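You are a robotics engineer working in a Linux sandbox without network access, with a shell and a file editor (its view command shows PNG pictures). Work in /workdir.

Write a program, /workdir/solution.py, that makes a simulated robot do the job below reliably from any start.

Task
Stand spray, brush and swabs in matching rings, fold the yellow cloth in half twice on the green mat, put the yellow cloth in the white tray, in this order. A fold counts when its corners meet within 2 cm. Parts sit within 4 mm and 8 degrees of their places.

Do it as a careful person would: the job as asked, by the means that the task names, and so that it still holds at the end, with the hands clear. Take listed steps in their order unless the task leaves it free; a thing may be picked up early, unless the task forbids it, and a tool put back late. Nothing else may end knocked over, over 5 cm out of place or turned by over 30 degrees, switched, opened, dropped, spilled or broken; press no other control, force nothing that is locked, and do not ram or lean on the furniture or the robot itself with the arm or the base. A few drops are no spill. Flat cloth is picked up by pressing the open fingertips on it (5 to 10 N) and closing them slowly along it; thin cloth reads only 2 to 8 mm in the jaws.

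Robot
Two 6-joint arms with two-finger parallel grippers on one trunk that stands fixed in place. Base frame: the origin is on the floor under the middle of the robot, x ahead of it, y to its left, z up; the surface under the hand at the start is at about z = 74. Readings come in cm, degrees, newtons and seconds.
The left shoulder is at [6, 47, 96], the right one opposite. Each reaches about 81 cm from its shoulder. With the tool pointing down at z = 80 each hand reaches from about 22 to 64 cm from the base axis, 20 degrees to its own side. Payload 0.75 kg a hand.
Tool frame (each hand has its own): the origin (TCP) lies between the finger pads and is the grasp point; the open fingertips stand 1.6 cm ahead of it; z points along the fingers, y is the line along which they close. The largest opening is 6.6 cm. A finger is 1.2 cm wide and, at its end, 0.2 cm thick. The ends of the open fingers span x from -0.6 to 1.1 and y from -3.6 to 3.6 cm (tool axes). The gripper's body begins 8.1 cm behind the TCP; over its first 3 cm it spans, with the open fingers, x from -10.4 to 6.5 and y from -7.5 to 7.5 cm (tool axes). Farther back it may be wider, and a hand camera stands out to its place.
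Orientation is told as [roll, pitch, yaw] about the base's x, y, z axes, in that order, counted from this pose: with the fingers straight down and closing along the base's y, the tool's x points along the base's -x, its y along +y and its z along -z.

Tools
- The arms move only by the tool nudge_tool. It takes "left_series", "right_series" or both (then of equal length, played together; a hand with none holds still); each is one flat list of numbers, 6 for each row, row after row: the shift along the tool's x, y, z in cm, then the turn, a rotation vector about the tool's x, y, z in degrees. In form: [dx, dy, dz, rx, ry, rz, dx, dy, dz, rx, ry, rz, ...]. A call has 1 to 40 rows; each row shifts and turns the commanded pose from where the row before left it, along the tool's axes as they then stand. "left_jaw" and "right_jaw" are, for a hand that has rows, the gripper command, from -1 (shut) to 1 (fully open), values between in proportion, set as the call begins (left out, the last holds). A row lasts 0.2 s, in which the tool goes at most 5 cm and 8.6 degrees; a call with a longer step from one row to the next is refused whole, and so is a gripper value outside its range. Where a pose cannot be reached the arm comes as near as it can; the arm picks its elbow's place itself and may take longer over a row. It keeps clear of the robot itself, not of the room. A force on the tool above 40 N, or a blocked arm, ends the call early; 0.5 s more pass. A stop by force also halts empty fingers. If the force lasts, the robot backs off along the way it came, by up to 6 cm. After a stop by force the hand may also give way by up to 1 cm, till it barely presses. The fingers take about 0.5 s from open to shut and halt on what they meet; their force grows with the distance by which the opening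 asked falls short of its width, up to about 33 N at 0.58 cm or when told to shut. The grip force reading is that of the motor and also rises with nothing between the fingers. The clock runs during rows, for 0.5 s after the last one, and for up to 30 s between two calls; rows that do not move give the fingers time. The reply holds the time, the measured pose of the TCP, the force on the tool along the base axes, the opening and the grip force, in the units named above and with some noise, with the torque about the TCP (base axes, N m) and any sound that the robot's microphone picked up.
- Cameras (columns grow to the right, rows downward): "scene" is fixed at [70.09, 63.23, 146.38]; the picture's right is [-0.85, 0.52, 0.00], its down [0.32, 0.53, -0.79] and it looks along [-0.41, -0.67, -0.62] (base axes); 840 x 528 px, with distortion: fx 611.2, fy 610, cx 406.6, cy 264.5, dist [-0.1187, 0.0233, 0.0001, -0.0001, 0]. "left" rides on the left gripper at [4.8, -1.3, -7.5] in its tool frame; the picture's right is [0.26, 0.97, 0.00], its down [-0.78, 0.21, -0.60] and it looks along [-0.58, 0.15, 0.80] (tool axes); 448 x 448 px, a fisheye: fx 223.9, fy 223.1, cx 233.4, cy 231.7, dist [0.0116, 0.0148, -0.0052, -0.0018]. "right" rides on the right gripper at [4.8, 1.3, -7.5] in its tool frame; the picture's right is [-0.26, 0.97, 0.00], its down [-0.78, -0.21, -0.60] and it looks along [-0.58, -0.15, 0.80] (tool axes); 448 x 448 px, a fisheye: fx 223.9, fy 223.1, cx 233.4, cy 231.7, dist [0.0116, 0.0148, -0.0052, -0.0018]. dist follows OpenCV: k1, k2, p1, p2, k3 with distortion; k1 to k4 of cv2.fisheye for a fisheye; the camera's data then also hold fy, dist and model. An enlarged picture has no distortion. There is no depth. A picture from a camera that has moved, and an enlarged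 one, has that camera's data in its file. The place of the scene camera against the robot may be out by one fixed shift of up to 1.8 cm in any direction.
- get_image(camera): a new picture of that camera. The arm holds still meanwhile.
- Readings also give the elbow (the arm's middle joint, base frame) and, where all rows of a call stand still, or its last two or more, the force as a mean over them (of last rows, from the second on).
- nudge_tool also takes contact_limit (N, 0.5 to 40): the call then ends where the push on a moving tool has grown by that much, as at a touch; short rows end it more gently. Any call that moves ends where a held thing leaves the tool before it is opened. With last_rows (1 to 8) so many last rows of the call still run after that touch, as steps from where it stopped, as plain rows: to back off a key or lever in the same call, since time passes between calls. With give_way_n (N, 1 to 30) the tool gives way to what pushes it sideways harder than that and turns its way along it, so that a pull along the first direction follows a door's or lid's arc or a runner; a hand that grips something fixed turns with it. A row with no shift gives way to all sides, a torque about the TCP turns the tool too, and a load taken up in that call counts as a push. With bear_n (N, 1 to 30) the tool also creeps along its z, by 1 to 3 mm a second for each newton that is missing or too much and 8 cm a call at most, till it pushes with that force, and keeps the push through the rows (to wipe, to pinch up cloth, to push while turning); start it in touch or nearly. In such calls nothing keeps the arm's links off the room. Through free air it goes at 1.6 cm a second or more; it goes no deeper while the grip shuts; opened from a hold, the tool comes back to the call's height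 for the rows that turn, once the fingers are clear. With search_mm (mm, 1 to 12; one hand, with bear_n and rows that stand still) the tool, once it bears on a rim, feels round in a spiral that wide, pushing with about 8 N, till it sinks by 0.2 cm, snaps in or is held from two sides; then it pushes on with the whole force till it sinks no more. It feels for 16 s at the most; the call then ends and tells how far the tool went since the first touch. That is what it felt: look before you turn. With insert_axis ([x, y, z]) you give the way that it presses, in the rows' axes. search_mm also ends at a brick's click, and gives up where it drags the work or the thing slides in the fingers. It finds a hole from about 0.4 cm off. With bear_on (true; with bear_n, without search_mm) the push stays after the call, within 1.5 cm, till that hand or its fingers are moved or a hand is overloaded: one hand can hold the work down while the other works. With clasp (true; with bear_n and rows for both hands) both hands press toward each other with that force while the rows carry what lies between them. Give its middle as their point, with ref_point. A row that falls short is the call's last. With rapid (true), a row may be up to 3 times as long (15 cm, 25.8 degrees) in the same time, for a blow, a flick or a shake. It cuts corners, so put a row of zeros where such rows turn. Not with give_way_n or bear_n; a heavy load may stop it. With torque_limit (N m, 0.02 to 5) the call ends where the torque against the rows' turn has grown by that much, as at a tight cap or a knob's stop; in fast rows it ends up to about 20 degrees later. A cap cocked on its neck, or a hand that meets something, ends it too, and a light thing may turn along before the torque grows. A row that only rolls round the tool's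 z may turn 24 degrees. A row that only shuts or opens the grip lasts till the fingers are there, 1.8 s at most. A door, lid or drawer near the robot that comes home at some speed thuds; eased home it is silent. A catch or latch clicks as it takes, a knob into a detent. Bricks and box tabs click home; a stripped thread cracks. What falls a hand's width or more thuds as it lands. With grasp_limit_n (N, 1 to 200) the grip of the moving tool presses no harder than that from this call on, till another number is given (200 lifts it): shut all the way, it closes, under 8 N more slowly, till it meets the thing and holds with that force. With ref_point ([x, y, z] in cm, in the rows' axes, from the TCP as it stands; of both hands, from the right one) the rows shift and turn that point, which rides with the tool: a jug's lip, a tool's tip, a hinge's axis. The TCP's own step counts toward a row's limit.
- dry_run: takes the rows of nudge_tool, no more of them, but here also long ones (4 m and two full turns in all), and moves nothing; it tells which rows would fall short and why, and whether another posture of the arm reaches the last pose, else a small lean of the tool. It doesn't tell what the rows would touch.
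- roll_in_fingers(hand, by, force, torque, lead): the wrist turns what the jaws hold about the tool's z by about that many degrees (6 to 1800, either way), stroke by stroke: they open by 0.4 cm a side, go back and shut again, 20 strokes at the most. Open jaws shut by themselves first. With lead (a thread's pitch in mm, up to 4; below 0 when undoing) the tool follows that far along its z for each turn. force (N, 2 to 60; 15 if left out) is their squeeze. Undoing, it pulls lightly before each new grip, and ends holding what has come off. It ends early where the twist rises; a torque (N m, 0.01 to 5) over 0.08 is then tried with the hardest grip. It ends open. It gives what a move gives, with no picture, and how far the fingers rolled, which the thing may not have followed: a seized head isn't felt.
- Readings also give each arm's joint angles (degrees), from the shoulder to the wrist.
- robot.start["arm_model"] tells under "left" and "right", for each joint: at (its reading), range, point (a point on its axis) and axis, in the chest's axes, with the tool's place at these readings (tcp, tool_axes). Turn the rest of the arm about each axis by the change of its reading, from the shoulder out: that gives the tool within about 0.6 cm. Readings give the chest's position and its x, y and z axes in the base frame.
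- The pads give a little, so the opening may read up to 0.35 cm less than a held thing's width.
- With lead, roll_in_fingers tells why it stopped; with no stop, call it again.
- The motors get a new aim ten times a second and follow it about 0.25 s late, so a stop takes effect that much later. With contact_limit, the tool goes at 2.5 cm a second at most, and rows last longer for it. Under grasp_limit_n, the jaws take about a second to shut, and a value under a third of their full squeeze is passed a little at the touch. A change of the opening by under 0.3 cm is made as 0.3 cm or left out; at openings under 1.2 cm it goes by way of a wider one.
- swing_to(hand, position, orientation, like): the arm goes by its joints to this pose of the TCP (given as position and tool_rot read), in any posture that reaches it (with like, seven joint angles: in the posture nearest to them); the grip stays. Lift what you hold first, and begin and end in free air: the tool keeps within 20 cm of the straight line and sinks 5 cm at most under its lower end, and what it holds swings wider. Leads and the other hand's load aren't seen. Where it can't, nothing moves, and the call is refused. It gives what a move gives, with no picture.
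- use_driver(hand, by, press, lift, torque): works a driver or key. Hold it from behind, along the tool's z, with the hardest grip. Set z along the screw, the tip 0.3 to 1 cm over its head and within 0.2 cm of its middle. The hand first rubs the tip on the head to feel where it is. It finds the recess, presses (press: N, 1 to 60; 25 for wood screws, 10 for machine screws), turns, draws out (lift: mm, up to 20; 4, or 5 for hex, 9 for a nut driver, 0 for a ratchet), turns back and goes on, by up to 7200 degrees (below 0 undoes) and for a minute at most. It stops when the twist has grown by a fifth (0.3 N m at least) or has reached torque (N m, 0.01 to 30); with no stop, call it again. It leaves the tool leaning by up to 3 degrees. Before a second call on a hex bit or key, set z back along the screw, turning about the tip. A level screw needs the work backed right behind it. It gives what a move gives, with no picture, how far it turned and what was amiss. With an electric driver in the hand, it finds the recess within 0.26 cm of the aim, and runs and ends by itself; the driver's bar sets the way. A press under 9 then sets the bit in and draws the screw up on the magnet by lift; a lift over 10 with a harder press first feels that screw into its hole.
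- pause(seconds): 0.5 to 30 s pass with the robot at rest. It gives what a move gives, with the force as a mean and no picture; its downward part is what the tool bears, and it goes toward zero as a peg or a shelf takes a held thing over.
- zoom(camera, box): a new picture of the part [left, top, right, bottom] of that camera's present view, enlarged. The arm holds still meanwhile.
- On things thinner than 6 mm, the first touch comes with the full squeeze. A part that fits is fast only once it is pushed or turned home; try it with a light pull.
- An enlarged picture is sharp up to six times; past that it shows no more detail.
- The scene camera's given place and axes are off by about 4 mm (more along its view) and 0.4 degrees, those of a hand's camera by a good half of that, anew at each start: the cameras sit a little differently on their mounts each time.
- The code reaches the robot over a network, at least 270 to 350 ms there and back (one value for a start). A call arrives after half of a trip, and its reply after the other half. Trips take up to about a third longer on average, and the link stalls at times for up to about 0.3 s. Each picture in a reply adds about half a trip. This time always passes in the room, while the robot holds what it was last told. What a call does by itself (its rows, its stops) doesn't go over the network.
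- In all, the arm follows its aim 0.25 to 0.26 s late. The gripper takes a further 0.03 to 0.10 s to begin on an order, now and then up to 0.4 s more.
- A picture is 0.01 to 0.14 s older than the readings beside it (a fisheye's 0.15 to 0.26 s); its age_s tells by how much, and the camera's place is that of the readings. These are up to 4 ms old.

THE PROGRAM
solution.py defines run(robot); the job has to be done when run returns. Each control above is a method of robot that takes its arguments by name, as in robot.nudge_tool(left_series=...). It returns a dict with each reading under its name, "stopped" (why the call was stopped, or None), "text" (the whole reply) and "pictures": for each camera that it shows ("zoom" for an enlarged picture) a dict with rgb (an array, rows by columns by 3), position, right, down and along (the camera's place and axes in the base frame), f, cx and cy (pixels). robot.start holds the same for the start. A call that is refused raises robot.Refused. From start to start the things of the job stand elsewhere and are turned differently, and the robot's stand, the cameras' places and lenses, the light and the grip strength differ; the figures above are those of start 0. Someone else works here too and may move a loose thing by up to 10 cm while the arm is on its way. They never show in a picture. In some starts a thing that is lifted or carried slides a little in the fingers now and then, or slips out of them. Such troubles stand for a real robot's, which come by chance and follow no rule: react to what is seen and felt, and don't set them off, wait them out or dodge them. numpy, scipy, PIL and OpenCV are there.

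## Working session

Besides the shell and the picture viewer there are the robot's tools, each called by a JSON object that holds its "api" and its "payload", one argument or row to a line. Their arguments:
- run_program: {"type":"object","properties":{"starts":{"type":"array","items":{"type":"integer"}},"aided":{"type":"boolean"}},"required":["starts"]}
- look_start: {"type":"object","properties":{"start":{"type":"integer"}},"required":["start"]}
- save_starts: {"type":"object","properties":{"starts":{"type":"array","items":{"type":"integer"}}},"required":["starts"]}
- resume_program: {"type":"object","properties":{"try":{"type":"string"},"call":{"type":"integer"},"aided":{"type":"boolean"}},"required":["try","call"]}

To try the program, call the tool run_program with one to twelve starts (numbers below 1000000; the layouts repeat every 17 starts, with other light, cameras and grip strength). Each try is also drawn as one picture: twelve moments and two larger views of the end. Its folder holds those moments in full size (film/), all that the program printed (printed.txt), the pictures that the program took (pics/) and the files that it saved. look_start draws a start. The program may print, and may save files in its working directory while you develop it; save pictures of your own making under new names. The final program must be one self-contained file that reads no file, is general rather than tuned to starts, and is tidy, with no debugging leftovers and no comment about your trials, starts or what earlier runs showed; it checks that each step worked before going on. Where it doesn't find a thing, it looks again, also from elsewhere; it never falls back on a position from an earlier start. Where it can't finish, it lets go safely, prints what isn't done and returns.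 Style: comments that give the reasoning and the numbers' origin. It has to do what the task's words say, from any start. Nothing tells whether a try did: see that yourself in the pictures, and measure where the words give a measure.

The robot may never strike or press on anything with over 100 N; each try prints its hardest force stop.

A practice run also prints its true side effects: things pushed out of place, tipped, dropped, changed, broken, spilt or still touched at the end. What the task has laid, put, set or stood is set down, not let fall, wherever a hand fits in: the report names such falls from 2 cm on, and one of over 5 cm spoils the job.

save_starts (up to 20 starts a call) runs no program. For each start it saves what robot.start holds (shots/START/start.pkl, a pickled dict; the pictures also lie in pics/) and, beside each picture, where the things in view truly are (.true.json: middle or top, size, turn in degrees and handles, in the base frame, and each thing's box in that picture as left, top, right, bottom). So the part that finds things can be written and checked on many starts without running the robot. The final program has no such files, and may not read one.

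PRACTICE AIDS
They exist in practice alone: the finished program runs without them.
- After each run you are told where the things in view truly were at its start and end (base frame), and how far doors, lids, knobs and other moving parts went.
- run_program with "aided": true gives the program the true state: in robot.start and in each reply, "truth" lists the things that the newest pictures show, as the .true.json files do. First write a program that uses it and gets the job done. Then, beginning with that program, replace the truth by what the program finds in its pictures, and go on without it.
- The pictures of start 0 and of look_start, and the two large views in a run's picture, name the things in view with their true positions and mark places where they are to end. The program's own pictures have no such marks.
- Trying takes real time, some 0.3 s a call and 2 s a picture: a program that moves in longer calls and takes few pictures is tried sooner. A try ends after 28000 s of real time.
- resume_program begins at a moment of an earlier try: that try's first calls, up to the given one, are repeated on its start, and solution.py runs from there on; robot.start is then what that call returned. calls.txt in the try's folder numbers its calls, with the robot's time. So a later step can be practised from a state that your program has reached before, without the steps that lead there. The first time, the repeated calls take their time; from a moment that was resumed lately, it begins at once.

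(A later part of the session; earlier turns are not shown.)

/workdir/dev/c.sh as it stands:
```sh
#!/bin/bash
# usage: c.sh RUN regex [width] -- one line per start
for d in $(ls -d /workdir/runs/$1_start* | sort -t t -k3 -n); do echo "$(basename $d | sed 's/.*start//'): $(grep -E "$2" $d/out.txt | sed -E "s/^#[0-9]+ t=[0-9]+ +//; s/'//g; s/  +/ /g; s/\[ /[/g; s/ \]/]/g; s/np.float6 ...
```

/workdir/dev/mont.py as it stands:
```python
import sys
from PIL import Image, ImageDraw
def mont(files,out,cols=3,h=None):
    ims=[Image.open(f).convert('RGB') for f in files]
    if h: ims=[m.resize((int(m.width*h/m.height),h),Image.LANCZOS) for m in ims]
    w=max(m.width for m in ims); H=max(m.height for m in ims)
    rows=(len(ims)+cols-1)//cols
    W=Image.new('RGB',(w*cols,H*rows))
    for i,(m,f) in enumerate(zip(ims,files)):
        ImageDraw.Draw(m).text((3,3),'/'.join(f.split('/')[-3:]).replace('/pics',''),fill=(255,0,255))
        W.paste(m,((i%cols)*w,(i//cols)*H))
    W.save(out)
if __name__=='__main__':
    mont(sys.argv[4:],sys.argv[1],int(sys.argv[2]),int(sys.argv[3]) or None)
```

```bash
cd /workdir; dev/c.sh 034 'PINCHED|moved \[.*miss|FOLD2|iron at|IRONED' 130 "s/ top .*//"
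```

```text
1: PINCHED L -36 .27 d 4.4 c1 [1.3 -3.3 2.7] c2 [1.8 -2.4 0]|PINCHED R -20 .34 d 4.2 c1 [.8 -12.8 2.4] c2 [1.3 -11.9 -.3]|moved [-.3 0 0] miss [-.01 -.13 .02] [.24 0 .07] .27 .34 c1 [.5 -3.1 2.9] c2 [1 -2.5 .2]|FOLD2 x [.7 2.7 2.5] y [1 .8 .7] z [.1 .2 1.2] max 2.9|iron at [-1.2 3 1.5] 30|IRONED x [.9 3.1 2.9] y [.9 .6 .4] z [.1 .2 1.2] max 3.1|PINCHED R 32 .42 d 2.6|
21: PINCHED L -34 .18 d 4.2 c1 [1.3 -3.9 .1] c2 [1.4 -2.7 -.1]|PINCHED R -20 .27 d 4.1 c1 [1.2 -12.6 -.4] c2 [1.4 -11.4 -.6]|moved [0 0 0] miss [-.06 -.18 .18] [.05 .08 .25] .18 .27 c1 [-2.2 -2.1 1.4] c2 [-.2 -2.7 -.6]|FOLD2 x [1.9 .1 -.9] y [.6 1.6 -.1] z [.1 .3 .7] max 3.0|iron at [-2.2 -.7 -.1] 24|IRONED x [2.1 1.1 -.1] y [.4 1.3 -.3] z [.1 .4 .5] max 2.4|PINCHED R 20 .3 d 2.5|
39: PINCHED L -34 .46 d 4.3 c1 [.1 -.9 .4] c2 [1.3 -2.6 .1]|PINCHED R -20 .23 d 4.3 c1 [.9 -11.4 .5] c2 [2 -13.1 .2]|moved [0 0 0] miss [.09 -0 .13] [.09 .01 .16] .46 .23 c1 [-.2 -1 .5] c2 [.5 -3 .2]|FOLD2 x [-.5 -2.1 -2.6] y [.1 -2.5 -.5] z [.2 1.5 1.7] max 3.6|iron at [-.9 .7 -.2] 26|IRONED x [-.3 -1.4 -1.4] y [.1 -2.6 -.5] z [.2 1.4 .7] max 3.3|PINCHED R 20 .34 d 2.5|
57: PINCHED L -38 .27 d 4.3 c1 [.9 -2.7 2.9] c2 [1.9 -2.4 .1]|PINCHED R -20 .27 d 4.2 c1 [.5 -12.5 2.8] c2 [1.4 -12.3 -0]|moved [-.2 .3 0] miss [.05 -.12 .05] [.12 .1 .18] .27 .27 c1 [.4 -2.8 3.1] c2 [1.4 -2.8 .4]|FOLD2 x [1.2 1.4 .7] y [.6 .8 .6] z [0 .3 2.1] max 2.3|iron at [-2.6 1.9 .8] 34|IRONED x [1.4 2 1.9] y [.5 .6 .5] z [0 .2 1.6] max 2.5|PINCHED R 24 .87 d 2.1|
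75: PINCHED L -34 .47 d 4.4 c1 [.1 -.3 .3] c2 [.8 -2.8 .3]|PINCHED R -20 .6 d 4.0 c1 [.1 -11.6 .2] c2 [.8 -14 .2]|moved [0 0 0] miss [.06 -.01 .23] [.13 .08 .35] .47 .39 c1 [.4 -.5 .3] c2 [1.1 -3 .3]|FOLD2 x [-.5 -.7 -2.3] y [.6 -2.9 0] z [.2 2.1 1.7] max 3.9|iron at [-1.2 .8 -.4] 22|IRONED x [-.1 -.4 -.6] y [.4 -3 -.1] z [.3 2.2 1.3] max 3.9|PINCHED R 18 .81 d 1.6|
93: PINCHED L -36 .36 d 4.3 c1 [1.4 -2.9 1.2] c2 [.9 -2.5 0]|PINCHED R -20 .17 d 4.2 c1 [1.2 -13 .9] c2 [.8 -12.7 -.3]|moved [-.2 .6 0] miss [.17 -.24 .35] [.08 .15 .42] .36 .17 c1 [1 -3.1 1] c2 [.5 -2.9 0]|FOLD2 x [1.9 2.1 -0] y [1.1 .5 .2] z [0 1.2 1.8] max 2.8|iron at [-2.7 1.5 .4] 28|IRONED x [2 2.5 1.1] y [1.1 .4 .1] z [.1 1.2 1.7] max 2.8|PINCHED R 20 .28 d 1.8|
111: PINCHED L -38 .27 d 4.1 c1 [-.1 -2.4 3.2] c2 [1.1 -2.1 -0]|PINCHED R -18 .22 d 4.2 c1 [.5 -12.5 3.5] c2 [1.7 -12.1 .3]|moved [-.1 0 0] miss [.06 -.06 .14] [-.02 -.01 .2] .27 .22 c1 [-.1 -2.8 3.4] c2 [.5 -2.7 .3]|FOLD2 x [1.5 2.7 1.5] y [.8 1.8 1.4] z [0 .1 1.9] max 3.3|iron at [-2.3 2.4 1.2] 26|IRONED x [1.5 3.5 2.4] y [.8 1.4 1.4] z [0 0 1.6] max 3.7|PINCHED R 12 .29 d 1.7|
129: PINCHED L -36 .87 d 4.2 c1 [1.2 -3.3 2.1] c2 [1.9 -2.5 .4]|PINCHED R -20 .42 d 4.1 c1 [1.2 -13 2.2] c2 [1.8 -12.3 .5]|moved [-.1 .1 0] miss [.06 .04 .13] [.27 .02 .26] .87 .42 c1 [1 -2.9 2.2] c2 [1.2 -2.7 -.4]|FOLD2 x [.9 2.2 1.6] y [.2 .3 -.2] z [0 .8 1.7] max 2.4|iron at [-2.1 2.4 1.5] 24|IRONED x [1 2.9 2.9] y [.2 0 -.5] z [.1 .3 1.7] max 3.4|PINCHED R 24 .42 d 1.8|
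147: PINCHED L -38 .34 d 4.2 c1 [.3 -3.2 1.4] c2 [-.2 -2.7 0]|PINCHED R -20 .75 d 4.2 c1 [.6 -12.3 1] c2 [.2 -11.7 -.4]|moved [-.5 .6 0] miss [.12 -.06 .23] [.19 -.01 .13] .34 .75 c1 [.3 -3 1.4] c2 [0 -2.4 -0]|FOLD2 x [.3 2 1.7] y [1.8 1.3 1.3] z [.2 1.1 1.5] max 2.6|iron at [-1.2 2 1.1] 26|IRONED x [.4 2.7 2.5] y [1.8 1.1 .9] z [.1 1 1.4] max 3.0|PINCHED R 14 .21 d 1.6|
165: PINCHED L -34 .84 d 4.1 c1 [.1 -.1 .4] c2 [1 -1.8 .3]|PINCHED R -16 .21 d 4.1 c1 [.4 -10.7 .6] c2 [1.1 -12.5 .5]|moved [-.5 .4 0] miss [.17 .07 .04] [-.06 .25 .21] .84 .21 c1 [-.1 .2 .5] c2 [3.7 -.5 -.6]|FOLD2 x [-.5 0 -8.8] y [.9 -2.5 -1.6] z [.2 1.7 .4] max 9.0|iron at [-0 -7 .1] 28|IRONED x [-0 .7 -8.4] y [.6 -2.8 -1.6] z [.2 1.6 .4] max 9.3|PINCHED R 16 .25 d 1.3|
185: PINCHED L -34 .84 d 4.5 c1 [-0 -.9 0] c2 [1.1 -2.4 0]|PINCHED R -20 .21 d 4.0 c1 [-.4 -11.7 .1] c2 [.7 -13.1 .1]|moved [0 0 0] miss [.2 -.03 .22] [.01 .03 .08] .84 .21 c1 [-.8 -1.1 -.4] c2 [-.7 -2.7 -.9]|FOLD2 x [-.4 .1 -6.1] y [.4 -1.7 -.5] z [.3 1.5 .3] max 6.4|iron at [-1.2 -4.3 -.6] 24|IRONED x [.1 .5 -6.1] y [.2 -1.9 -.5] z [.2 1.5 .2] max 6.8|PINCHED R 14 .32 d 1.5|
203: PINCHED L -34 .3 d 4.7 c1 [1.8 -3.1 1.4] c2 [1.2 -2.9 .3]|PINCHED R -20 .16 d 4.1 c1 [1.3 -12.6 1] c2 [.7 -12.4 -.1]|moved [-.8 .9 0] miss [.13 -.18 .37] [-.02 .18 .24] .3 .16 c1 [1.1 -3.3 1.3] c2 [.7 -3.2 .1]|FOLD2 x [.2 .6 -.7] y [1.7 1.7 .8] z [0 1.4 1.9] max 2.3|iron at [-2.9 1.3 .7] 26|IRONED x [.1 1.4 1.1] y [1.8 1.8 .9] z [.2 1.3 1.6] max 2.6|PINCHED R 20 .18 d 1.2|
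```

```bash
cd /workdir; dev/c.sh 034 'gripped|up3|curve|laid|pushed|TRAY|dragged|DRAG|c3 moved' 130 "s/ top .*//; s/ z \[[^]]*\]//"
```

```text
1: gripped x [.9 3.1 2.8] y [.9 .6 .5] max 3.1|up3 x [.8 2.9 2.6] y [.9 .6 .5] max 2.9|curve x [.4 1.7 .8] y [.8 0 0] max 3.2|laid x [.1 2.1 1.7] y [.8 .2 .2] max 2.1|TRAY x [.1 2.1 1.7] y [.8 .2 .2] max 2.1|dragged 2.0872708179238053|DRAG x [1 2.1 2.2] y [.7 .4 .4] max 3.2|c3 moved [.1 .1]|
21: gripped x [2.2 1.1 -0] y [.3 1.3 -.2] max 2.3|up3 x [1.9 .8 -.2] y [.4 1.3 -.2] max 2.2|curve x [1.5 .5 -.3] y [.3 1.4 0] max 1.9|laid x [1.2 .2 -.3] y [.5 1.7 .1] max 1.7|TRAY x [1.2 .2 -.1] y [.4 1.6 .1] max 1.6|dragged 2.080271466435856|DRAG x [1.3 .3 .5] y [.4 1.6 -.1] max 1.7|c3 moved [0 .1]|
39: gripped x [-.3 -1.9 -2] y [.1 -2.5 -.3] max 3.3|up3 x [-.3 -2.1 -2.2] y [.1 -2.5 -.3] max 3.5|curve x [-.2 -2.6 -2.6] y [-0 -2.3 -0] max 3.7|laid x [-.2 -3.2 -2.7] y [.2 -1.8 .5] max 3.7|pushed x [-.1 -2.7 -2] y [.1 -1.9 .4] max 3.3|TRAY x [-.2 -2.9 -2.7] y [.1 -2 .5] max 3.6|dragged 1.9826178761419044|DRAG x [0 -1.7 -1.8] y [0 -1.7 1] max 2.7|c3 moved [0 0]|
57: gripped x [1.5 1.9 .9] y [.3 .4 .6] max 2.1|up3 x [1.5 1.9 .8] y [.3 .4 .6] max 2.1|curve x [1.1 .9 -.1] y [.3 .6 .8] max 2.1|laid x [1.4 1 0] y [.3 .5 .8] max 2.3|pushed x [1.5 1.4 .6] y [.3 .5 .8] max 2.0|TRAY x [1.5 1.4 .6] y [.3 .5 .8] max 2.0|dragged 1.8194979454334694|DRAG x [2.2 2.1 1.7] y [.2 1.4 2.3] max 2.9|c3 moved [0 0]|
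75: gripped x [-0 -.3 -.9] y [.4 -2.9 -.1] max 3.9|up3 x [-0 -.3 -.9] y [.4 -2.9 -.1] max 3.9|curve x [.1 1 -1] y [.3 -3.1 0] max 3.8|laid x [-.2 -.6 -1.5] y [.4 -2.8 .2] max 3.7|TRAY x [-.2 -.6 -1.6] y [.4 -2.8 .2] max 3.7|dragged 2.158064674784405|DRAG x [-.2 .1 -.7] y [.4 -3 .1] max 3.8|c3 moved [0 .1]|
93: gripped x [2.1 1.6 .2] y [1 .5 .2] max 2.6|up3 x [1.8 1.3 -.2] y [.9 .5 .2] max 2.7|curve x [1.1 .7 -.4] y [.8 .5 .4] max 1.8|laid x [1.6 1 -.4] y [.8 .5 .5] max 2.5|TRAY x [1.5 1 -.4] y [.8 .6 .5] max 2.4|dragged 1.8613338138034967|DRAG x [1.6 1.4 .7] y [.8 .5 .5] max 2.0|c3 moved [.1 .2]|
111: gripped x [1.5 3.2 2.1] y [.7 1.1 1.1] max 3.4|up3 x [1.5 3.3 2.2] y [.7 1 1.1] max 3.5|curve x [1 2.4 1.8] y [.6 .9 .9] max 2.9|laid x [1 2.9 2.1] y [.5 .8 .8] max 3.0|pushed x [1.2 2.9 2.6] y [.5 .8 .8] max 3.0|TRAY x [1.2 2.9 2.5] y [.5 .8 .8] max 3.0|dragged 2.031056521786853|DRAG x [1.6 2.7 3.3] y [.5 .9 .8] max 4.5|c3 moved [.1 .2]|
129: gripped x [1.1 3 2.7] y [.3 .1 -.3] max 3.1|up3 x [1 2.8 2.5] y [.3 .2 -.2] max 3.0|curve x [1 2.2 1.3] y [.2 .4 .1] max 2.9|laid x [1 3 2.5] y [.2 .2 -.1] max 3.0|pushed x [1.6 3.3 3.3] y [.1 .2 -.1] max 3.4|TRAY x [1.6 3.3 3.3] y [.1 .2 -.1] max 3.5|dragged 2.007190651480431|DRAG x [1.6 3.2 3.4] y [-0 .2 -.1] max 3.5|c3 moved [0 .2]|
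147: gripped x [.5 2.3 1.8] y [1.8 1.1 .9] max 2.8|up3 x [.5 2.3 1.8] y [1.8 1.1 .9] max 2.8|curve x [-0 2.2 1.7] y [1.7 1 .8] max 3.6|laid x [.5 2.4 1.9] y [1.7 1.2 .9] max 2.9|TRAY x [.5 2.4 1.9] y [1.7 1.2 .9] max 2.9|dragged 1.913651579699572|DRAG x [.5 2.6 2.6] y [1.7 1.2 1] max 3.0|c3 moved [0 .2]|
165: gripped x [-.1 0 -8.8] y [.6 -2.2 -1.8] max 9.1|up3 x [0 0 -8.8] y [.5 -2.3 -2] max 9.2|curve x [.1 1.1 -8.2] y [.6 -2.3 -2.7] max 9.5|laid x [0 .2 -9.3] y [.7 -2.2 -2.3] max 9.8|TRAY x [0 .2 -9.3] y [.7 -2.1 -2.3] max 9.8|dragged 2.095609042245858|DRAG x [0 .3 -9.3] y [.7 -2.1 -2.2] max 9.7|c3 moved [0 0]|
185: gripped x [-0 .2 -6.4] y [.2 -1.8 -.3] max 6.9|up3 x [.1 .2 -6.3] y [.3 -1.8 -.4] max 6.8|curve x [.1 -.3 -7] y [.2 -1.9 -.7] max 7.2|laid x [-.1 -.4 -7] y [.3 -1.8 .1] max 7.0|pushed x [.2 -.1 -6.5] y [.3 -1.7 .2] max 6.8|TRAY x [.2 -.1 -6.6] y [.3 -1.8 .2] max 6.9|dragged 2.1366137402592087|DRAG x [.2 -.1 -6.6] y [.3 -1.7 .2] max 6.9|c3 moved [0 0]|
203: gripped x [.3 1.6 1.1] y [1.8 1.7 .9] max 2.7|up3 x [.3 1.6 1.1] y [1.8 1.7 .9] max 2.7|curve x [0 1.6 .9] y [1.7 1.6 1.2] max 3.6|laid x [.3 2.3 1.9] y [1.6 1.6 1.2] max 3.0|pushed x [.4 2.5 2.2] y [1.7 1.7 1.4] max 3.1|TRAY x [.4 2.5 2.1] y [1.6 1.6 1.4] max 3.1|dragged 1.8513615235530638|DRAG x [.6 2.8 2.9] y [1.6 1.6 1.4] max 3.3|c3 moved [.1 .2]|
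```

```bash
cd /workdir; ls -la src/old; ls runs | sed 's/_start.*//' | uniq -c | tr '\n' ' '; ls runs/034_start1
```

```text
total 260
drwxr-xr-x 2 agent agent  4096 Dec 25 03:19 .
drwxr-xr-x 3 agent agent  4096 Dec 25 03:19 ..
-rw-r--r-- 1 agent agent 12205 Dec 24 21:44 e_items.py
-rw-r--r-- 1 agent agent 12329 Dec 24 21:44 e_try.py
-rw-r--r-- 1 agent agent  8699 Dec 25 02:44 g_cloth_030.py
-rw-r--r-- 1 agent agent  9300 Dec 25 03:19 g_cloth_031.py
-rw-r--r-- 1 agent agent 10535 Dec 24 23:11 x_fold_018.py
-rw-r--r-- 1 agent agent 15417 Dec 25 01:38 x_hang.py
-rw-r--r-- 1 agent agent  6132 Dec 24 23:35 x_hang_020.py
-rw-r--r-- 1 agent agent  8954 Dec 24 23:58 x_hang_021.py
-rw-r--r-- 1 agent agent  9902 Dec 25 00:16 x_hang_022.py
-rw-r--r-- 1 agent agent  9898 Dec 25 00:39 x_hang_023.py
-rw-r--r-- 1 agent agent 11160 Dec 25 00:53 x_hang_024.py
-rw-r--r-- 1 agent agent 12818 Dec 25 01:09 x_hang_025.py
-rw-r--r-- 1 agent agent 12811 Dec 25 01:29 x_hang_026.py
-rw-r--r-- 1 agent agent 15417 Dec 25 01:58 x_hang_028.py
-rw-r--r-- 1 agent agent  1518 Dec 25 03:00 x_iron.py
-rw-r--r-- 1 agent agent   825 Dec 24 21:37 x_lag.py
-rw-r--r-- 1 agent agent 16270 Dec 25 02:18 x_turn.py
-rw-r--r-- 1 agent agent 11975 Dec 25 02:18 x_turn_029.py
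-rw-r--r-- 1 agent agent 16270 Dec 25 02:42 x_turn_030.py
-rw-r--r-- 1 agent agent 12828 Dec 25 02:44 x_two_031.py
      1 002       1 003       1 004       4 005      12 006      12 007       4 008       2 009       2 010       3 011       4 012       3 013      12 014      12 015      12 016       6 017      12 018      12 019       9 020      12 021      12 022      12 023      12 024      12 025      12 026       2 027      12 028      12 029      12 030      12 031       1 032       1 033      12 034 calls.txt
dbg_008_map.png
dbg_032_hang.png
dbg_039_map.png
dbg_042_far1.png
dbg_045_near1.png
dbg_062_pinch.png
dbg_064_pinch.png
dbg_087_far2.png
dbg_095_map.png
dbg_109_pinch.png
dbg_117_laid.png
dbg_123_TRAY.png
dbg_127_tray3.png
film
film.png
keep_008_see.pkl
keep_010_hover1_left.pkl
keep_017_hover1_right.pkl
keep_025_nip_left.pkl
keep_027_nip_right.pkl
keep_039_see.pkl
keep_042_far1.pkl
keep_045_near1.pkl
keep_049_hover_left.pkl
keep_049_hover_right.pkl
keep_062_pinch.pkl
keep_064_pinch.pkl
keep_068_near.pkl
keep_087_far2.pkl
keep_095_see.pkl
keep_098_hover_right.pkl
keep_109_pinch.pkl
keep_124_TRAY.pkl
keep_127_tray3.pkl
log.pkl
out.txt
pics
printed.txt
solution.py
```

```bash
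cd /workdir; python3 dev/mont.py /tmp/m.png 4 330 $(for s in 1 21 57 93 111 129 147 203; do ls runs/034_start$s/dbg_*_far2.png; done)
```

```text
(no output)
```

View /tmp/m.png

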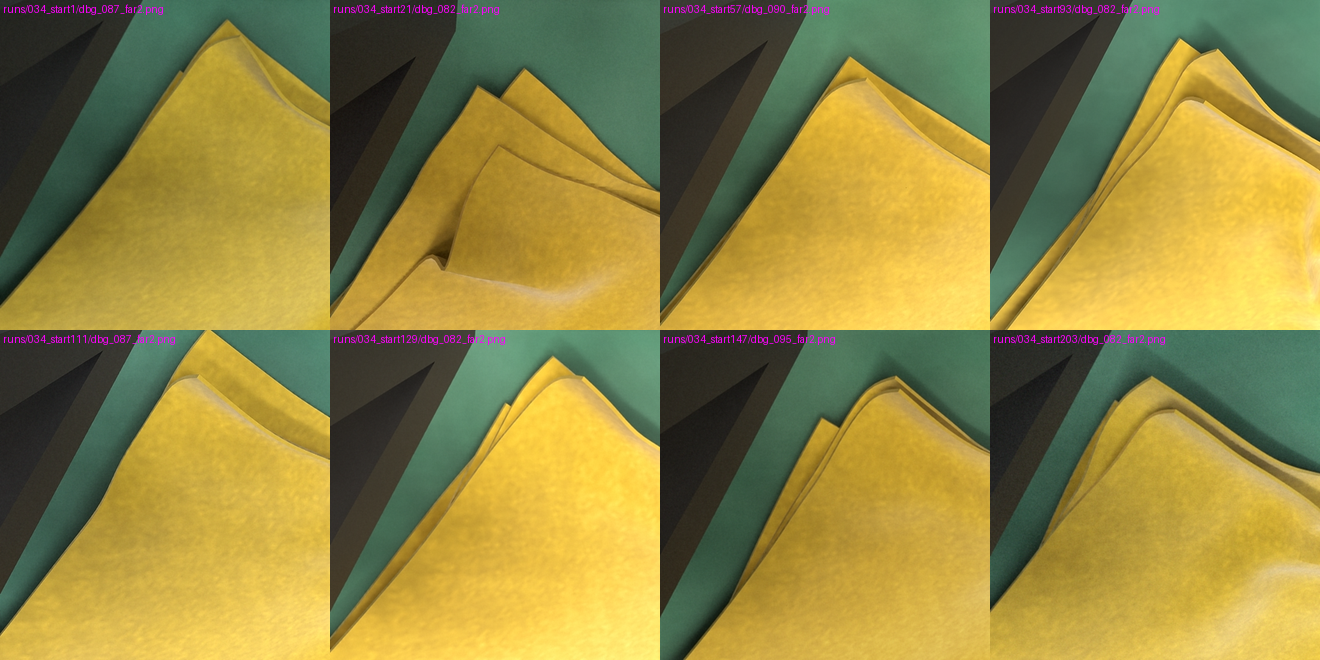

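```bash
cd /workdir; sed -n '/def second_fold/,$p' src/old/x_hang.py | cut -c1-260 | head -90; grep -n "def \|^V" src/old/x_hang.py src/old/x_hang_024.py src/old/x_hang_022.py src/old/x_turn.py | cut -c1-230
```

```text
src/old/x_hang.py:1:def CLOTH(rig, tag, hands=(), pts=None, m=4):
src/old/x_hang.py:9:def SCENE(rig, tag, point, m=18):
src/old/x_hang.py:13:def reachable(t, point, axes):
src/old/x_hang.py:20:def nip(F, hand, middle, along, w, V, ks):
src/old/x_hang.py:43:def rim_in(view, guess, out, z):
src/old/x_hang.py:48:def pinch(F, hand, rim, out, d, layers, roll, force=7, least=0.12, stance=None, lift=2.5):
src/old/x_hang.py:67:def lay(F, ts, ends, yaw, u, hang, extra, power, tag, clear=1.0):
src/old/x_hang.py:73:    def carried(e, p, x): return at_height(m0 + (m1 - m0) * x + turn(UP * yaw * x) @ ((p - m0) * (1 - x) + x * turn(-UP * yaw) @ (e - np.mean(ends, 0))), high)
src/old/x_hang.py:77:    def path(t, e, a, ss): return [reachable(t, e - u * (hang + extra) * (1 - x) + UP * (hang + clear) * (1 - x ** power), a) for x in ss]
src/old/x_hang.py:83:def transfer(F, bench, sheet, out, V):
src/old/x_hang.py:110:def flip(F, bench, sheet, V):
src/old/x_hang.py:125:    def pose(x):
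src/old/x_hang.py:135:def corners(rig):
src/old/x_hang.py:138:def top_drag(F, hand, spot, shift, layers, force=3):
src/old/x_hang.py:141:def square(F, hand, start, shift):
src/old/x_hang.py:148:def rolled(t, point, roll):
src/old/x_hang.py:154:def flip2(F, bench, sheet, V):
src/old/x_hang.py:159:    def rim(e):
src/old/x_hang.py:173:    def pose(k, x):
src/old/x_hang.py:183:def run(robot):
src/old/x_hang_024.py:1:def CLOTH(rig, tag, hands=(), pts=None, m=4):
src/old/x_hang_024.py:9:def SCENE(rig, tag, point, m=18):
src/old/x_hang_024.py:13:def reachable(t, point, axes):
src/old/x_hang_024.py:20:def nip(F, hand, middle, along, w, V, ks):
src/old/x_hang_024.py:43:def rim_in(view, guess, out, z):
src/old/x_hang_024.py:48:def pinch(F, hand, rim, out, d, layers, roll, force=7, least=0.12):
src/old/x_hang_024.py:66:def lay(F, ts, ends, yaw, u, hang, extra, power, tag, clear=1.0):
src/old/x_hang_024.py:72:    def carried(e, p, x): return at_height(m0 + (m1 - m0) * x + turn(UP * yaw * x) @ ((p - m0) * (1 - x) + x * turn(-UP * yaw) @ (e - np.mean(ends, 0))), high)
src/old/x_hang_024.py:76:    def path(t, e, a, ss): return [reachable(t, e - u * (hang + extra) * (1 - x) + UP * (hang + clear) * (1 - x ** power), a) for x in ss]
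src/old/x_hang_024.py:82:def transfer(F, bench, sheet, out, V):
src/old/x_hang_024.py:109:def flip(F, bench, sheet, V):
src/old/x_hang_024.py:122:    def pose(x):
src/old/x_hang_024.py:132:def run(robot):
src/old/x_hang_022.py:1:def CLOTH(rig, tag, hands=(), pts=None, m=4):
src/old/x_hang_022.py:9:def SCENE(rig, tag, point, m=18):
src/old/x_hang_022.py:13:def reachable(t, point, axes):
src/old/x_hang_022.py:20:def nip(F, hand, middle, along, w, V, ks):
src/old/x_hang_022.py:43:def pinch(F, hand, rim, out, d, layers, lean=0, roll=3, least=0.12):
src/old/x_hang_022.py:56:def lay(F, ts, ends, yaw, u, hang, extra, power, tag, clear=1.0):
src/old/x_hang_022.py:62:    def carried(e, p, x): return at_height(m0 + (m1 - m0) * x + turn(UP * yaw * x) @ ((p - m0) * (1 - x) + x * turn(-UP * yaw) @ (e - np.mean(ends, 0))), high)
src/old/x_hang_022.py:66:    def path(t, e, a, ss): return [reachable(t, e - u * (hang + extra) * (1 - x) + UP * (hang + clear) * (1 - x ** power), a) for x in ss]
src/old/x_hang_022.py:72:def transfer(F, bench, sheet, out, V):
src/old/x_hang_022.py:99:def flip(F, bench, sheet, V):
src/old/x_hang_022.py:118:def run(robot):
src/old/x_turn.py:1:def CLOTH(rig, tag, hands=(), pts=None, m=4):
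src/old/x_turn.py:9:def SCENE(rig, tag, point, m=18):
src/old/x_turn.py:13:def reachable(t, point, axes):
src/old/x_turn.py:21:def rel(t, c):
src/old/x_turn.py:24:def nip(F, hand, middle, along, w, ks):
src/old/x_turn.py:44:def rim_in(view, guess, out, z):
src/old/x_turn.py:49:def stance_at(t, opening, roll, thick):
src/old/x_turn.py:54:def follow(rig, t, o0, o1, r0, r1, thick, force, lead=0.0):
src/old/x_turn.py:60:def pinch(F, hand, rim, out, d, layers, roll, force=7, least=0.12, lift=2.5, lead=0.0, aside=None, **stance):
src/old/x_turn.py:84:def STACK(rig, tag, away, look=True):
src/old/x_turn.py:89:def set_free(F, t, layers, opening, force=3):
src/old/x_turn.py:97:def lay(F, ts, ends, yaw, u, hang, extra, power, tag, clear=1.0):
src/old/x_turn.py:101:    def carried(e, p, x): return at_height(m0 + (m1 - m0) * x + turn(UP * yaw * x) @ ((p - m0) * (1 - x) + x * turn(-UP * yaw) @ (e - np.mean(ends, 0))), high)
src/old/x_turn.py:105:    def path(t, e, a, ss): return [reachable(t, e - u * (hang + extra) * (1 - x) + UP * (hang + clear) * (1 - x ** power), a) for x in ss]
src/old/x_turn.py:111:def flip2(F, bench, sheet, V):
src/old/x_turn.py:116:    def rim(e):
src/old/x_turn.py:121:    def aside():
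src/old/x_turn.py:130:    def targets(b): return [at_height(b + mirrored(i, away) + away * V['over'], MAT_TOP + 1.1) for i in insets]
src/old/x_turn.py:132:    def pose(k, x):
src/old/x_turn.py:149:def trial(F, bench, name, away):
src/old/x_turn.py:161:def transfer(F, bench, sheet, V):
src/old/x_turn.py:173:    def at(x):
src/old/x_turn.py:191:def run(robot):
```

```bash
cd /workdir; sed -n '43,200p' src/old/x_hang_021.py | cut -c1-250; echo ------; sed -n '/^def run/,$p' src/old/x_hang_020.py | cut -c1-250
```

```text
            if edge is not None: v = rig.look(hand); LOG.image(rig.enlarge(hand, v, [t.point], 5).rgb, 'nipped')
            return t
        rig.stay([hand], 2, jaws={hand: 3}); F.lift(t, 3)
    raise Trouble('no nip')

def pinch(F, hand, rim, out, d, layers, lean=0, roll=3, least=0.12):
    rig = F.rig; w = d + 1.4
    for attempt in range(3):
        t = Touch(hand, at_height(rim - out * d, MAT_TOP + layers * LAYER * 0.7), out, roll + (0, -1.5, 1.5)[attempt], lean)
        F.hover([t], 4, w); F.press(t, 7, w); p0 = t.spot
        F.work_jaws(t, list(np.arange(w - 1, 1.2, -1)) + [0], 7)
        rig.stay([hand], 2, jaws={hand: 0}, grasp_limit_n=200)
        P('PINCHED', hand.name, attempt, t.lean, hand.opening, level(p0 - rim + out * d), level(t.point - t.spot))
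        if hand.opening > least:
            F.lift(t, 1.5); v = rig.look(hand); LOG.image(rig.enlarge(hand, v, [t.point], 6).rgb, 'pinch'); return t
        rig.stay([hand], 2, jaws={hand: 2}); F.lift(t, 3)
    raise Trouble('no pinch')

def lay(F, ts, ends, yaw, u, hang, extra, power, tag, clear=1.0):
    rig = F.rig; high = ends[0][2] + hang + clear; axes = [turn(UP * yaw) @ t.axes for t in ts]; starts = [t.point for t in ts]
    rig.move({t.hand: [reachable(t, at_height(p, z), t.axes) for z in np.linspace(p[2], high, 5)] for t, p in zip(ts, starts)}, step=1.2, hold=1)
    SCENE(rig, 'up' + tag, np.mean([t.point for t in ts], 0) - UP * 6, 15)
    P('  gaps', *[t.hand.opening for t in ts])
    m0, m1 = np.mean(starts, 0), np.mean(ends, 0) - u * (hang + extra)
    def carried(e, p, x): return at_height(m0 + (m1 - m0) * x + turn(UP * yaw * x) @ ((p - m0) * (1 - x) + x * turn(-UP * yaw) @ (e - np.mean(ends, 0))), high)
    rig.move({t.hand: [reachable(t, carried(e, p, x), turn(UP * yaw * x) @ t.axes) for x in np.linspace(0.1, 1, 10)] for t, e, p in zip(ts, ends, starts)}, step=1.5, hold=1)
    if tag == '2': SCENE(rig, 'turned' + tag, np.mean([t.point for t in ts], 0) - UP * 6, 15); P('  gaps', *[t.hand.opening for t in ts])
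    s = np.linspace(0, 1, 13)
    def path(t, e, a, ss): return [reachable(t, e - u * (hang + extra) * (1 - x) + UP * (hang + clear) * (1 - x ** power), a) for x in ss]
    rig.move({t.hand: path(t, e, a, s[1:]) for t, e, a in zip(ts, ends, axes)}, step=1.2, hold=1)
    CLOTH(rig, '  down' + tag)
    rig.stay([t.hand for t in ts], 2, jaws={t.hand: 2.4 for t in ts})
    rig.move({t.hand: [reachable(t, t.point + UP * 5, t.hand.pose[1])] for t in ts}, step=1.0)

def transfer(F, bench, sheet, out, V):
    rig, R = F.rig, bench.right
    for views in bench.overviews(bench.beyond_tray()):
        if bench.see_tray(views): break
    tray = bench.tray; o = sheet.outline; side = np.cross(UP, out)
    out = max((sheet.away, -sheet.away, sheet.left, -sheet.left), key=lambda d: d @ out); side = np.cross(UP, out)
    middle = out * ((o @ out).max() + (o @ out).min()) / 2 + side * ((o @ side).max() + (o @ side).min()) / 2 + UP * MAT_TOP
    rim = middle + out * ((o[np.abs((o - middle) @ side) < 1] - middle) @ out).max(); span = 2 * length(rim - middle)
    t = pinch(F, R, rim, out, V['d'], 4)
    u = heading(tray.yaw + (-90 if out[0] > 0 else 180)); yaw = wrap(bearing(u) - bearing(out)); hang = span - 1.3
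    end = at_height(tray.well + u * (span / 2 - 0.8), TRAY_FLOOR + 1.0); axes = turn(UP * yaw) @ t.axes
    high = TABLE + hang + 5; p = t.point
    rig.move({R: [reachable(t, at_height(p - out * x * 3, p[2] + (high - p[2]) * x), t.axes) for x in np.linspace(0.2, 1, 5)]}, step=1.2, hold=1)
    SCENE(rig, 'upT', t.point - UP * 7, 13)
    start = end - u * (hang + V['extra']); p = t.point
    rig.move({R: [reachable(t, at_height(p + (start - p) * x, high), turn(UP * yaw * x) @ t.axes) for x in np.linspace(0.2, 1, 5)]}, step=1.5, hold=3)
    SCENE(rig, 'overT', t.point - UP * 9, 15)
    rig.move({R: [reachable(t, start + u * (hang + V['extra']) * x + UP * (hang + 1) * (1 - x ** 1.4), axes) for x in np.linspace(0, 1, 13)]}, step=1.2, hold=1)
    CLOTH(rig, '  laid')
    rig.stay([R], 2, jaws={R: 2.4})
    rig.move({R: [raised(R.pose, 6)]}, step=1.0)
    bench.travel({R: (at_height(tray.well - heading(0) * 5, TABLE + 18), tool_axes(0))}, jaws={R: 6.6})
    CLOTH(rig, 'TRAY', [R], {R: tray.well}, 12); P('well', tray.well, TRUE('white tray'))

def run(robot):
    robot = LOG.wrap(robot)
    try:
        V = dict(lip=(0.4, 0.75)[VAR % 2], u=(1, -1)[VAR // 2 % 2], spine=(1.2, 1.8, 0.9)[VAR // 4 % 3], d=3.2, extra=(1.0, 4.0)[VAR // 3 % 2]); P('V', V)
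        bench = Bench(robot); bench.survey(); rig = bench.rig; mat = bench.mat
        F = Folder(bench); sheet = F.see(1); hands = rig.hands; L, R = hands
        away, left = heading(mat.yaw), heading(mat.yaw + 90); cs = sheet.corners
        mids = [(cs[0] + cs[3]) / 2 - sheet.left * 1.6, (cs[1] + cs[2]) / 2 + sheet.left * 1.6]
        ts = [nip(F, h, m, sheet.away, 4.8, 7, 'slow') for h, m in zip(hands, mids)]
        half = length(mids[0] - mids[1]) / 2; yaw = wrap(mat.yaw - bearing(ts[0].point - ts[1].point) + 90)
        centre = mat.middle + left * np.clip(5 - mat.middle[1], -4, 4)
        ends = [centre - away * 3.0 + left * half * h.side + UP * 0.6 for h in hands]
        lay(F, ts, ends, yaw, away, 16.1 - 2.4, 5, 1.4, '1', 2.0)
        sheet = F.see(2); cs = sheet.corners; CLOTH(rig, 'FOLD1', [R], {R: sheet.middle}, 12)
        def rim(a, b, out):
            m = (a + b) / 2; o = sheet.outline; near = o[np.abs((o - m) @ sheet.left) < 1.0]
            return m + out * ((near - m) @ out).max()
        N, S = rim(cs[0], cs[1], -sheet.away), rim(cs[2], cs[3], sheet.away)
        bench.travel({L: (mat.middle + [-2, 24, 18], tool_axes(0))}, step=4.0)
        tN = nip(F, R, N + sheet.away * V['lip'], sheet.left, 4.8, 7, 'slow', lean=22, edge=(-sheet.away, V['lip']))
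        tS = nip(F, L, S - sheet.away * V['spine'], sheet.left, 4.8, 7, 'slow', layers=2, edge=(sheet.away, V['spine']))
        ts = [tS, tN]; apart = level(tS.point - tN.point); half = length(apart) / 2; u = away * V['u']
        end = at_height(mat.middle, MAT_TOP + 0.9); end[1] = 0; end[0] = 46 if V['u'] > 0 else 31
        lay(F, ts, [end + left * half, end - left * half], wrap(mat.yaw + 90 - bearing(apart)), u, 16.1 - 2.4, 5, 1.4, '2', 2.0)
        sheet = F.see(4); CLOTH(rig, 'FOLD2', [R], {R: sheet.middle}, 11)
        bench.travel({L: bench.parked(L)}, step=4.0)
        transfer(F, bench, sheet, u, V)
    except Exception as e:
        import traceback; P('TROUBLE', traceback.format_exc()[-700:])
    finally:
        LOG.save()
------
def run(robot):
    robot = LOG.wrap(robot)
    try:
        V = dict(w1=(4.8, 6.0)[VAR % 2], mode=('slow', 'steps')[VAR // 2 % 2], inset=1.6, d2=(2.6, 3.4, 4.2)[VAR % 3], dS=(2.6, 3.4)[VAR // 6 % 2], pull=(0.3, 1.0)[VAR // 3 % 2]); P('V', V)
        bench = Bench(robot); bench.survey(); rig = bench.rig; mat = bench.mat
        F = Folder(bench); sheet = F.see(1); hands = rig.hands; L, R = hands
        away, left = heading(mat.yaw), heading(mat.yaw + 90); cs = sheet.corners
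        mids = [(cs[0] + cs[3]) / 2 - sheet.left * V['inset'], (cs[1] + cs[2]) / 2 + sheet.left * V['inset']]
        ts = [nip(F, h, m, sheet.away, V['w1'], 7, V['mode']) for h, m in zip(hands, mids)]
        half = length(mids[0] - mids[1]) / 2; yaw = wrap(mat.yaw - bearing(ts[0].point - ts[1].point) + 90)
        centre = mat.middle + left * np.clip(2.5 - mat.middle[1], -4, 4)
        ends = [centre - away * 3.0 + left * half * h.side + UP * 0.6 for h in hands]
        lay(F, ts, ends, yaw, away, 16.1 - V['w1'] / 2, 5, 1.4, '1', 2.0)
        sheet = F.see(2); cs = sheet.corners; CLOTH(rig, 'FOLD1', [R], {R: sheet.middle}, 12)
        def rim(a, b, out):
            m = (a + b) / 2; o = sheet.outline; near = o[np.abs((o - m) @ sheet.left) < 1.0]
            return m + out * ((near - m) @ out).max()
        N, S = rim(cs[0], cs[1], -sheet.away), rim(cs[2], cs[3], sheet.away)
        bench.travel({L: bench.parked(L)}, step=4.0)
        tS = pinch(F, R, S, sheet.away, V['dS'], 2, lean=26)
        tN = pinch(F, L, N, -sheet.away, V['d2'], 2, lean=26)
        ts = [tN, tS]; apart = level(tS.point - tN.point); half = (length(apart) + V['pull']) / 2
        end = at_height(sheet.middle, MAT_TOP + 1.0); end[1] = max(-9.0, mat.middle[1] - 17)
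        lay(F, ts, [end - away * half, end + away * half], wrap(mat.yaw - bearing(apart)), -left, 15.0, 4.5, 1.4, '2', 2.0)
        rig.move({L: [reachable(tN, tN.point + [-2, 12, 10], tN.axes)]}); bench.travel({L: bench.parked(L)}, step=4.0)
        bench.travel({R: (at_height(end + left * 7 - away * 8, TABLE + 15), tool_axes(0))}, jaws={R: 6.6})
        CLOTH(rig, 'FOLD2', [R], {R: end + left * 7}, 11)
    except Exception as e:
        import traceback; P('TROUBLE', traceback.format_exc()[-700:])
    finally:
        LOG.save()
```

```bash
cd /workdir; dev/c.sh 021 'FOLD|pinch|NIP|nip|TROUBLE|Trouble' 150 | cut -c1-900
```

```text
0: NIP L 0 2.01 .72 [.14 -.05 0] [.22 -.04 0]|NIP R 0 1.67 .29 [-.08 -.05 0] [-.19 .1 0]|FOLD1 c [36.8, 5.1, 74.4] top 75.5 c0 [29.6 21.6 74.5] 3-0 [.7 .4 -.2] 2-1 [-2.4 .6 -.1] 0-1 [-.4 32.4 .1] max 32.8|NIP R 0 1.99 .72 [.2 .14 0] [.37 .46 0]|NIP L 0 2.15 .87 [.54 -.03 0] [.56 -.06 0]|FOLD2 c [40.0, 1.2, 74.9] top 76.9 c0 [30.8 -5.8 74.4] 3-0 [.7 -1.1 -.1] 2-1 [.6 -3 0] 0-1 [-3.3 -1.5 .1] max 4.2|
24: NIP L 0 .27 .24 [-.08 .05 0] [.07 -.15 0]|NIP R 0 .83 .82 [-.4 .03 0] [-.37 .41 0]|FOLD1 c [37.2, 5.3, 74.4] top 75.6 c0 [30 22.4 74.5] 3-0 [.4 -.8 -.2] 2-1 [.4 -.7 -.1] 0-1 [.9 32.4 .1] max 33.1|NIP R 0 .44 .44 [.37 .19 0] [.78 .44 0]|NIP L 0 1.72 .61 [.42 .29 0] [.24 -.16 0]|FOLD2 c [39.3, 1.0, 74.8] top 77.6 c0 [30 -5.6 74.7] 3-0 [.3 .5 -.2] 2-1 [-2 .9 0] 0-1 [-2.5 1 .4] max 2.7|
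38: NIP L 0 1.21 .37 [0 -.01 0] [.01 -.11 0]|NIP R 0 1.15 .28 [-.07 .01 0] [-.05 .26 0]|FOLD1 c [37.3, 4.4, 74.4] top 75.5 c0 [29.7 21.4 74.5] 3-0 [.4 -1 -.2] 2-1 [.4 -.8 -.1] 0-1 [.2 32.4 .1] max 33.2|NIP R 0 .59 .59 [.15 .28 0] [.17 1.02 0]|NIP L 0 .59 .31 [.37 .2 0] [.33 .15 0]|FOLD2 c [36.9, 1.3, 75.1] top 77.4 c0 [42.6 -5.5 74.3] 3-0 [.9 -.4 0] 2-1 [-.6 -3.9 -.1] 0-1 [-3.6 -1.8 -.1] max 4.0|
64: NIP L 0 2.77 .68 [.1 -.08 0] [.23 -.1 0]|NIP R 0 .25 .25 [-.07 .21 0] [-.07 .56 0]|FOLD1 c [37.3, 4.9, 74.4] top 75.5 c0 [29.8 21.9 74.5] 3-0 [.5 -.8 -.2] 2-1 [.3 -.8 -.1] 0-1 [.5 32.3 .1] max 33.1|NIP R 0 .86 .42 [.31 .37 0] [.52 .62 0]|NIP L 0 2.13 .4 [.14 -.29 0] [-.04 -.55 0]|FOLD2 c [36.5, 1.1, 74.9] top 77.5 c0 [43.9 -8 74.3] 3-0 [1.5 2.3 0] 2-1 [0 .3 -.2] 0-1 [-1.7 -3.8 -.3] max 4.4|
70: NIP L 0 .27 .22 [-.1 .09 0] [.3 .06 0]|NIP R 0 .95 .46 [.06 .45 0] [.28 .51 0]|FOLD1 c [37.2, 1.2, 74.4] top 75.5 c0 [29.6 18 74.5] 3-0 [.4 -.5 -.2] 2-1 [.2 -.5 -.1] 0-1 [.1 32.3 .1] max 32.8|NIP R 0 3.08 .19 [.39 .3 0] [.41 .58 0]|NIP L 0 1.49 .78 [.48 .13 0] [.46 .11 0]|FOLD2 c [40.2, 1.3, 74.9] top 77.6 c0 [30.2 -5.8 74.5] 3-0 [1.8 -.1 -.2] 2-1 [-.2 -1.2 0] 0-1 [-4.6 -.7 .2] max 4.7|
100: NIP L 0 2.96 .85 [.01 -.18 0] [.03 -.25 0]|NIP R 0 1.29 .26 [-.03 .17 0] [-.19 .28 0]|FOLD1 c [37.4, 1.8, 74.4] top 75.6 c0 [29.8 18.7 74.5] 3-0 [.5 -1.4 -.2] 2-1 [.1 -.2 -.1] 0-1 [.8 32.2 .1] max 32.4|NIP R 0 1.18 .81 [.28 .08 0] [.56 .36 0]|NIP L 0 1.63 .18 [.85 .12 0] [.94 .07 0]|FOLD2 c [38.4, 4.2, 75.3] top 78.3 c0 [31.2 -8.2 74.4] 3-0 [3 14.9 -.1] 2-1 [5.7 12.3 0] 0-1 [-1.9 -1.2 .1] max 15.5|
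105: NIP L 0 1.49 .66 [.05 .05 0] [.3 .06 0]|NIP R 0 3.83 .59 [.01 .07 0] [-.07 .13 0]|FOLD1 c [37.5, 5.1, 74.4] top 75.6 c0 [30 22 74.5] 3-0 [.6 -.7 -.2] 2-1 [.4 -.6 -.1] 0-1 [.4 32.4 .1] max 33.0|NIP R 0 1.32 .33 [.51 .32 0] [.86 .36 0]|NIP L 0 .73 .69 [-.18 -.08 0] [-.07 -.24 0]|FOLD2 c [37.0, 1.5, 75.1] top 77.6 c0 [44.5 -7.1 74.3] 3-0 [.4 .8 .1] 2-1 [0 -.3 -.2] 0-1 [-1.5 -3.1 -.4] max 3.5|
128: NIP L 0 1.2 .38 [.01 .07 0] [.06 -.04 0]|NIP R 0 2.93 .24 [-.11 -.07 0] [-.35 .13 0]|FOLD1 c [37.4, 5.5, 74.5] top 76.6 c0 [30.1 22.2 74.3] 3-0 [2.9 0 0] 2-1 [-1.9 .5 -.1] 0-1 [-.2 32.4 -.1] max 32.5|NIP R 0 1.06 .72 [.18 .06 0] [.5 .22 0]|NIP L 0 1.44 .62 [.78 .2 0] [.99 .27 0]|FOLD2 c [36.8, 1.2, 75.1] top 77.2 c0 [45.1 -3.9 74.3] 3-0 [-.6 -2.4 0] 2-1 [-.3 -3.2 -.4] 0-1 [.9 1.1 -.4] max 4.5|
141: NIP L 0 .24 .17 [.01 -.13 0] [.22 -.1 0]|NIP R 0 3.74 .28 [-.01 -.01 0] [-.09 -.05 0]|FOLD1 c [36.8, 1.8, 74.4] top 75.6 c0 [29.4 18.8 74.5] 3-0 [.2 -.9 -.2] 2-1 [.2 -.9 -.1] 0-1 [.4 32.3 .1] max 33.2|NIP R 0 1.12 .21 [.39 .28 0] [.48 1.03 0]|NIP L 0 1.01 .8 [.92 .11 0] [.84 -.06 0]|FOLD2 c [39.9, 1.4, 75.0] top 78.3 c0 [30.6 -4.3 76.2] 3-0 [2.9 -4.4 -.6] 2-1 [.1 -3.1 -.7] 0-1 [-2.9 -.8 1.2] max 5.3|
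153: NIP L 0 .44 .44 [-.02 -.03 0] [.33 -.28 0]|NIP R 0 2.79 .84 [.07 .32 0] [-.13 .69 0]|FOLD1 c [37.9, 4.3, 74.5] top 77.2 c0 [29.6 21.5 74.4] 3-0 [.3 -2.1 -.1] 2-1 [4.3 -1.7 0] 0-1 [.3 32.3 .1] max 34.2|NIP R 0 .46 .21 [.44 .23 0] [.78 .48 0]|NIP L 0 2.71 .59 [.75 .22 0] [.53 .02 0]|FOLD2 c [39.0, 3.6, 75.2] top 78.4 c0 [33.4 -11 74.3] 3-0 [2.6 20.6 0] 2-1 [2.3 11.5 0] 0-1 [.7 -5.2 0] max 20.8|
177: NIP L 0 1.42 .26 [-.03 .01 0] [.14 -.18 0]|NIP R 0 3.01 .27 [.07 -.01 0] [-.13 -.03 0]|FOLD1 c [36.9, 5.3, 74.4] top 75.6 c0 [29.6 22.4 74.5] 3-0 [.3 -.9 -.2] 2-1 [.3 -.9 -.1] 0-1 [.6 32.3 .1] max 33.2|NIP R 0 3.81 .22 [.19 .15 0] [.15 .2 0]|NIP L 0 1.87 .62 [.03 -.14 0] [.16 .07 0]|FOLD2 c [37.6, 1.6, 74.7] top 76.5 c0 [44.6 -6.2 74.3] 3-0 [-.4 -1.5 0] 2-1 [-.7 -3.4 0] 0-1 [-1.4 -2.7 -.3] max 4.6|
191: NIP L 0 1.5 .26 [.06 .1 0] [.28 .07 0]|NIP R 0 .26 .22 [.05 -.12 0] [.35 .11 0]|FOLD1 c [36.9, 5.0, 74.4] top 75.6 c0 [29.1 21.8 74.5] 3-0 [.3 -.9 -.2] 2-1 [0 -.8 -.2] 0-1 [-.5 32.4 0] max 33.2|NIP R 0 1.28 .26 [.43 .16 0] [.68 .07 0]|NIP L 0 2.18 .83 [.7 -.22 0] [.6 -.06 0]|FOLD2 c [37.2, .3, 74.9] top 76.8 c0 [45.3 -7 74.3] 3-0 [-.1 -.2 .1] 2-1 [1.5 .3 -.2] 0-1 [.7 -.2 -.5] max 1.5|
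```

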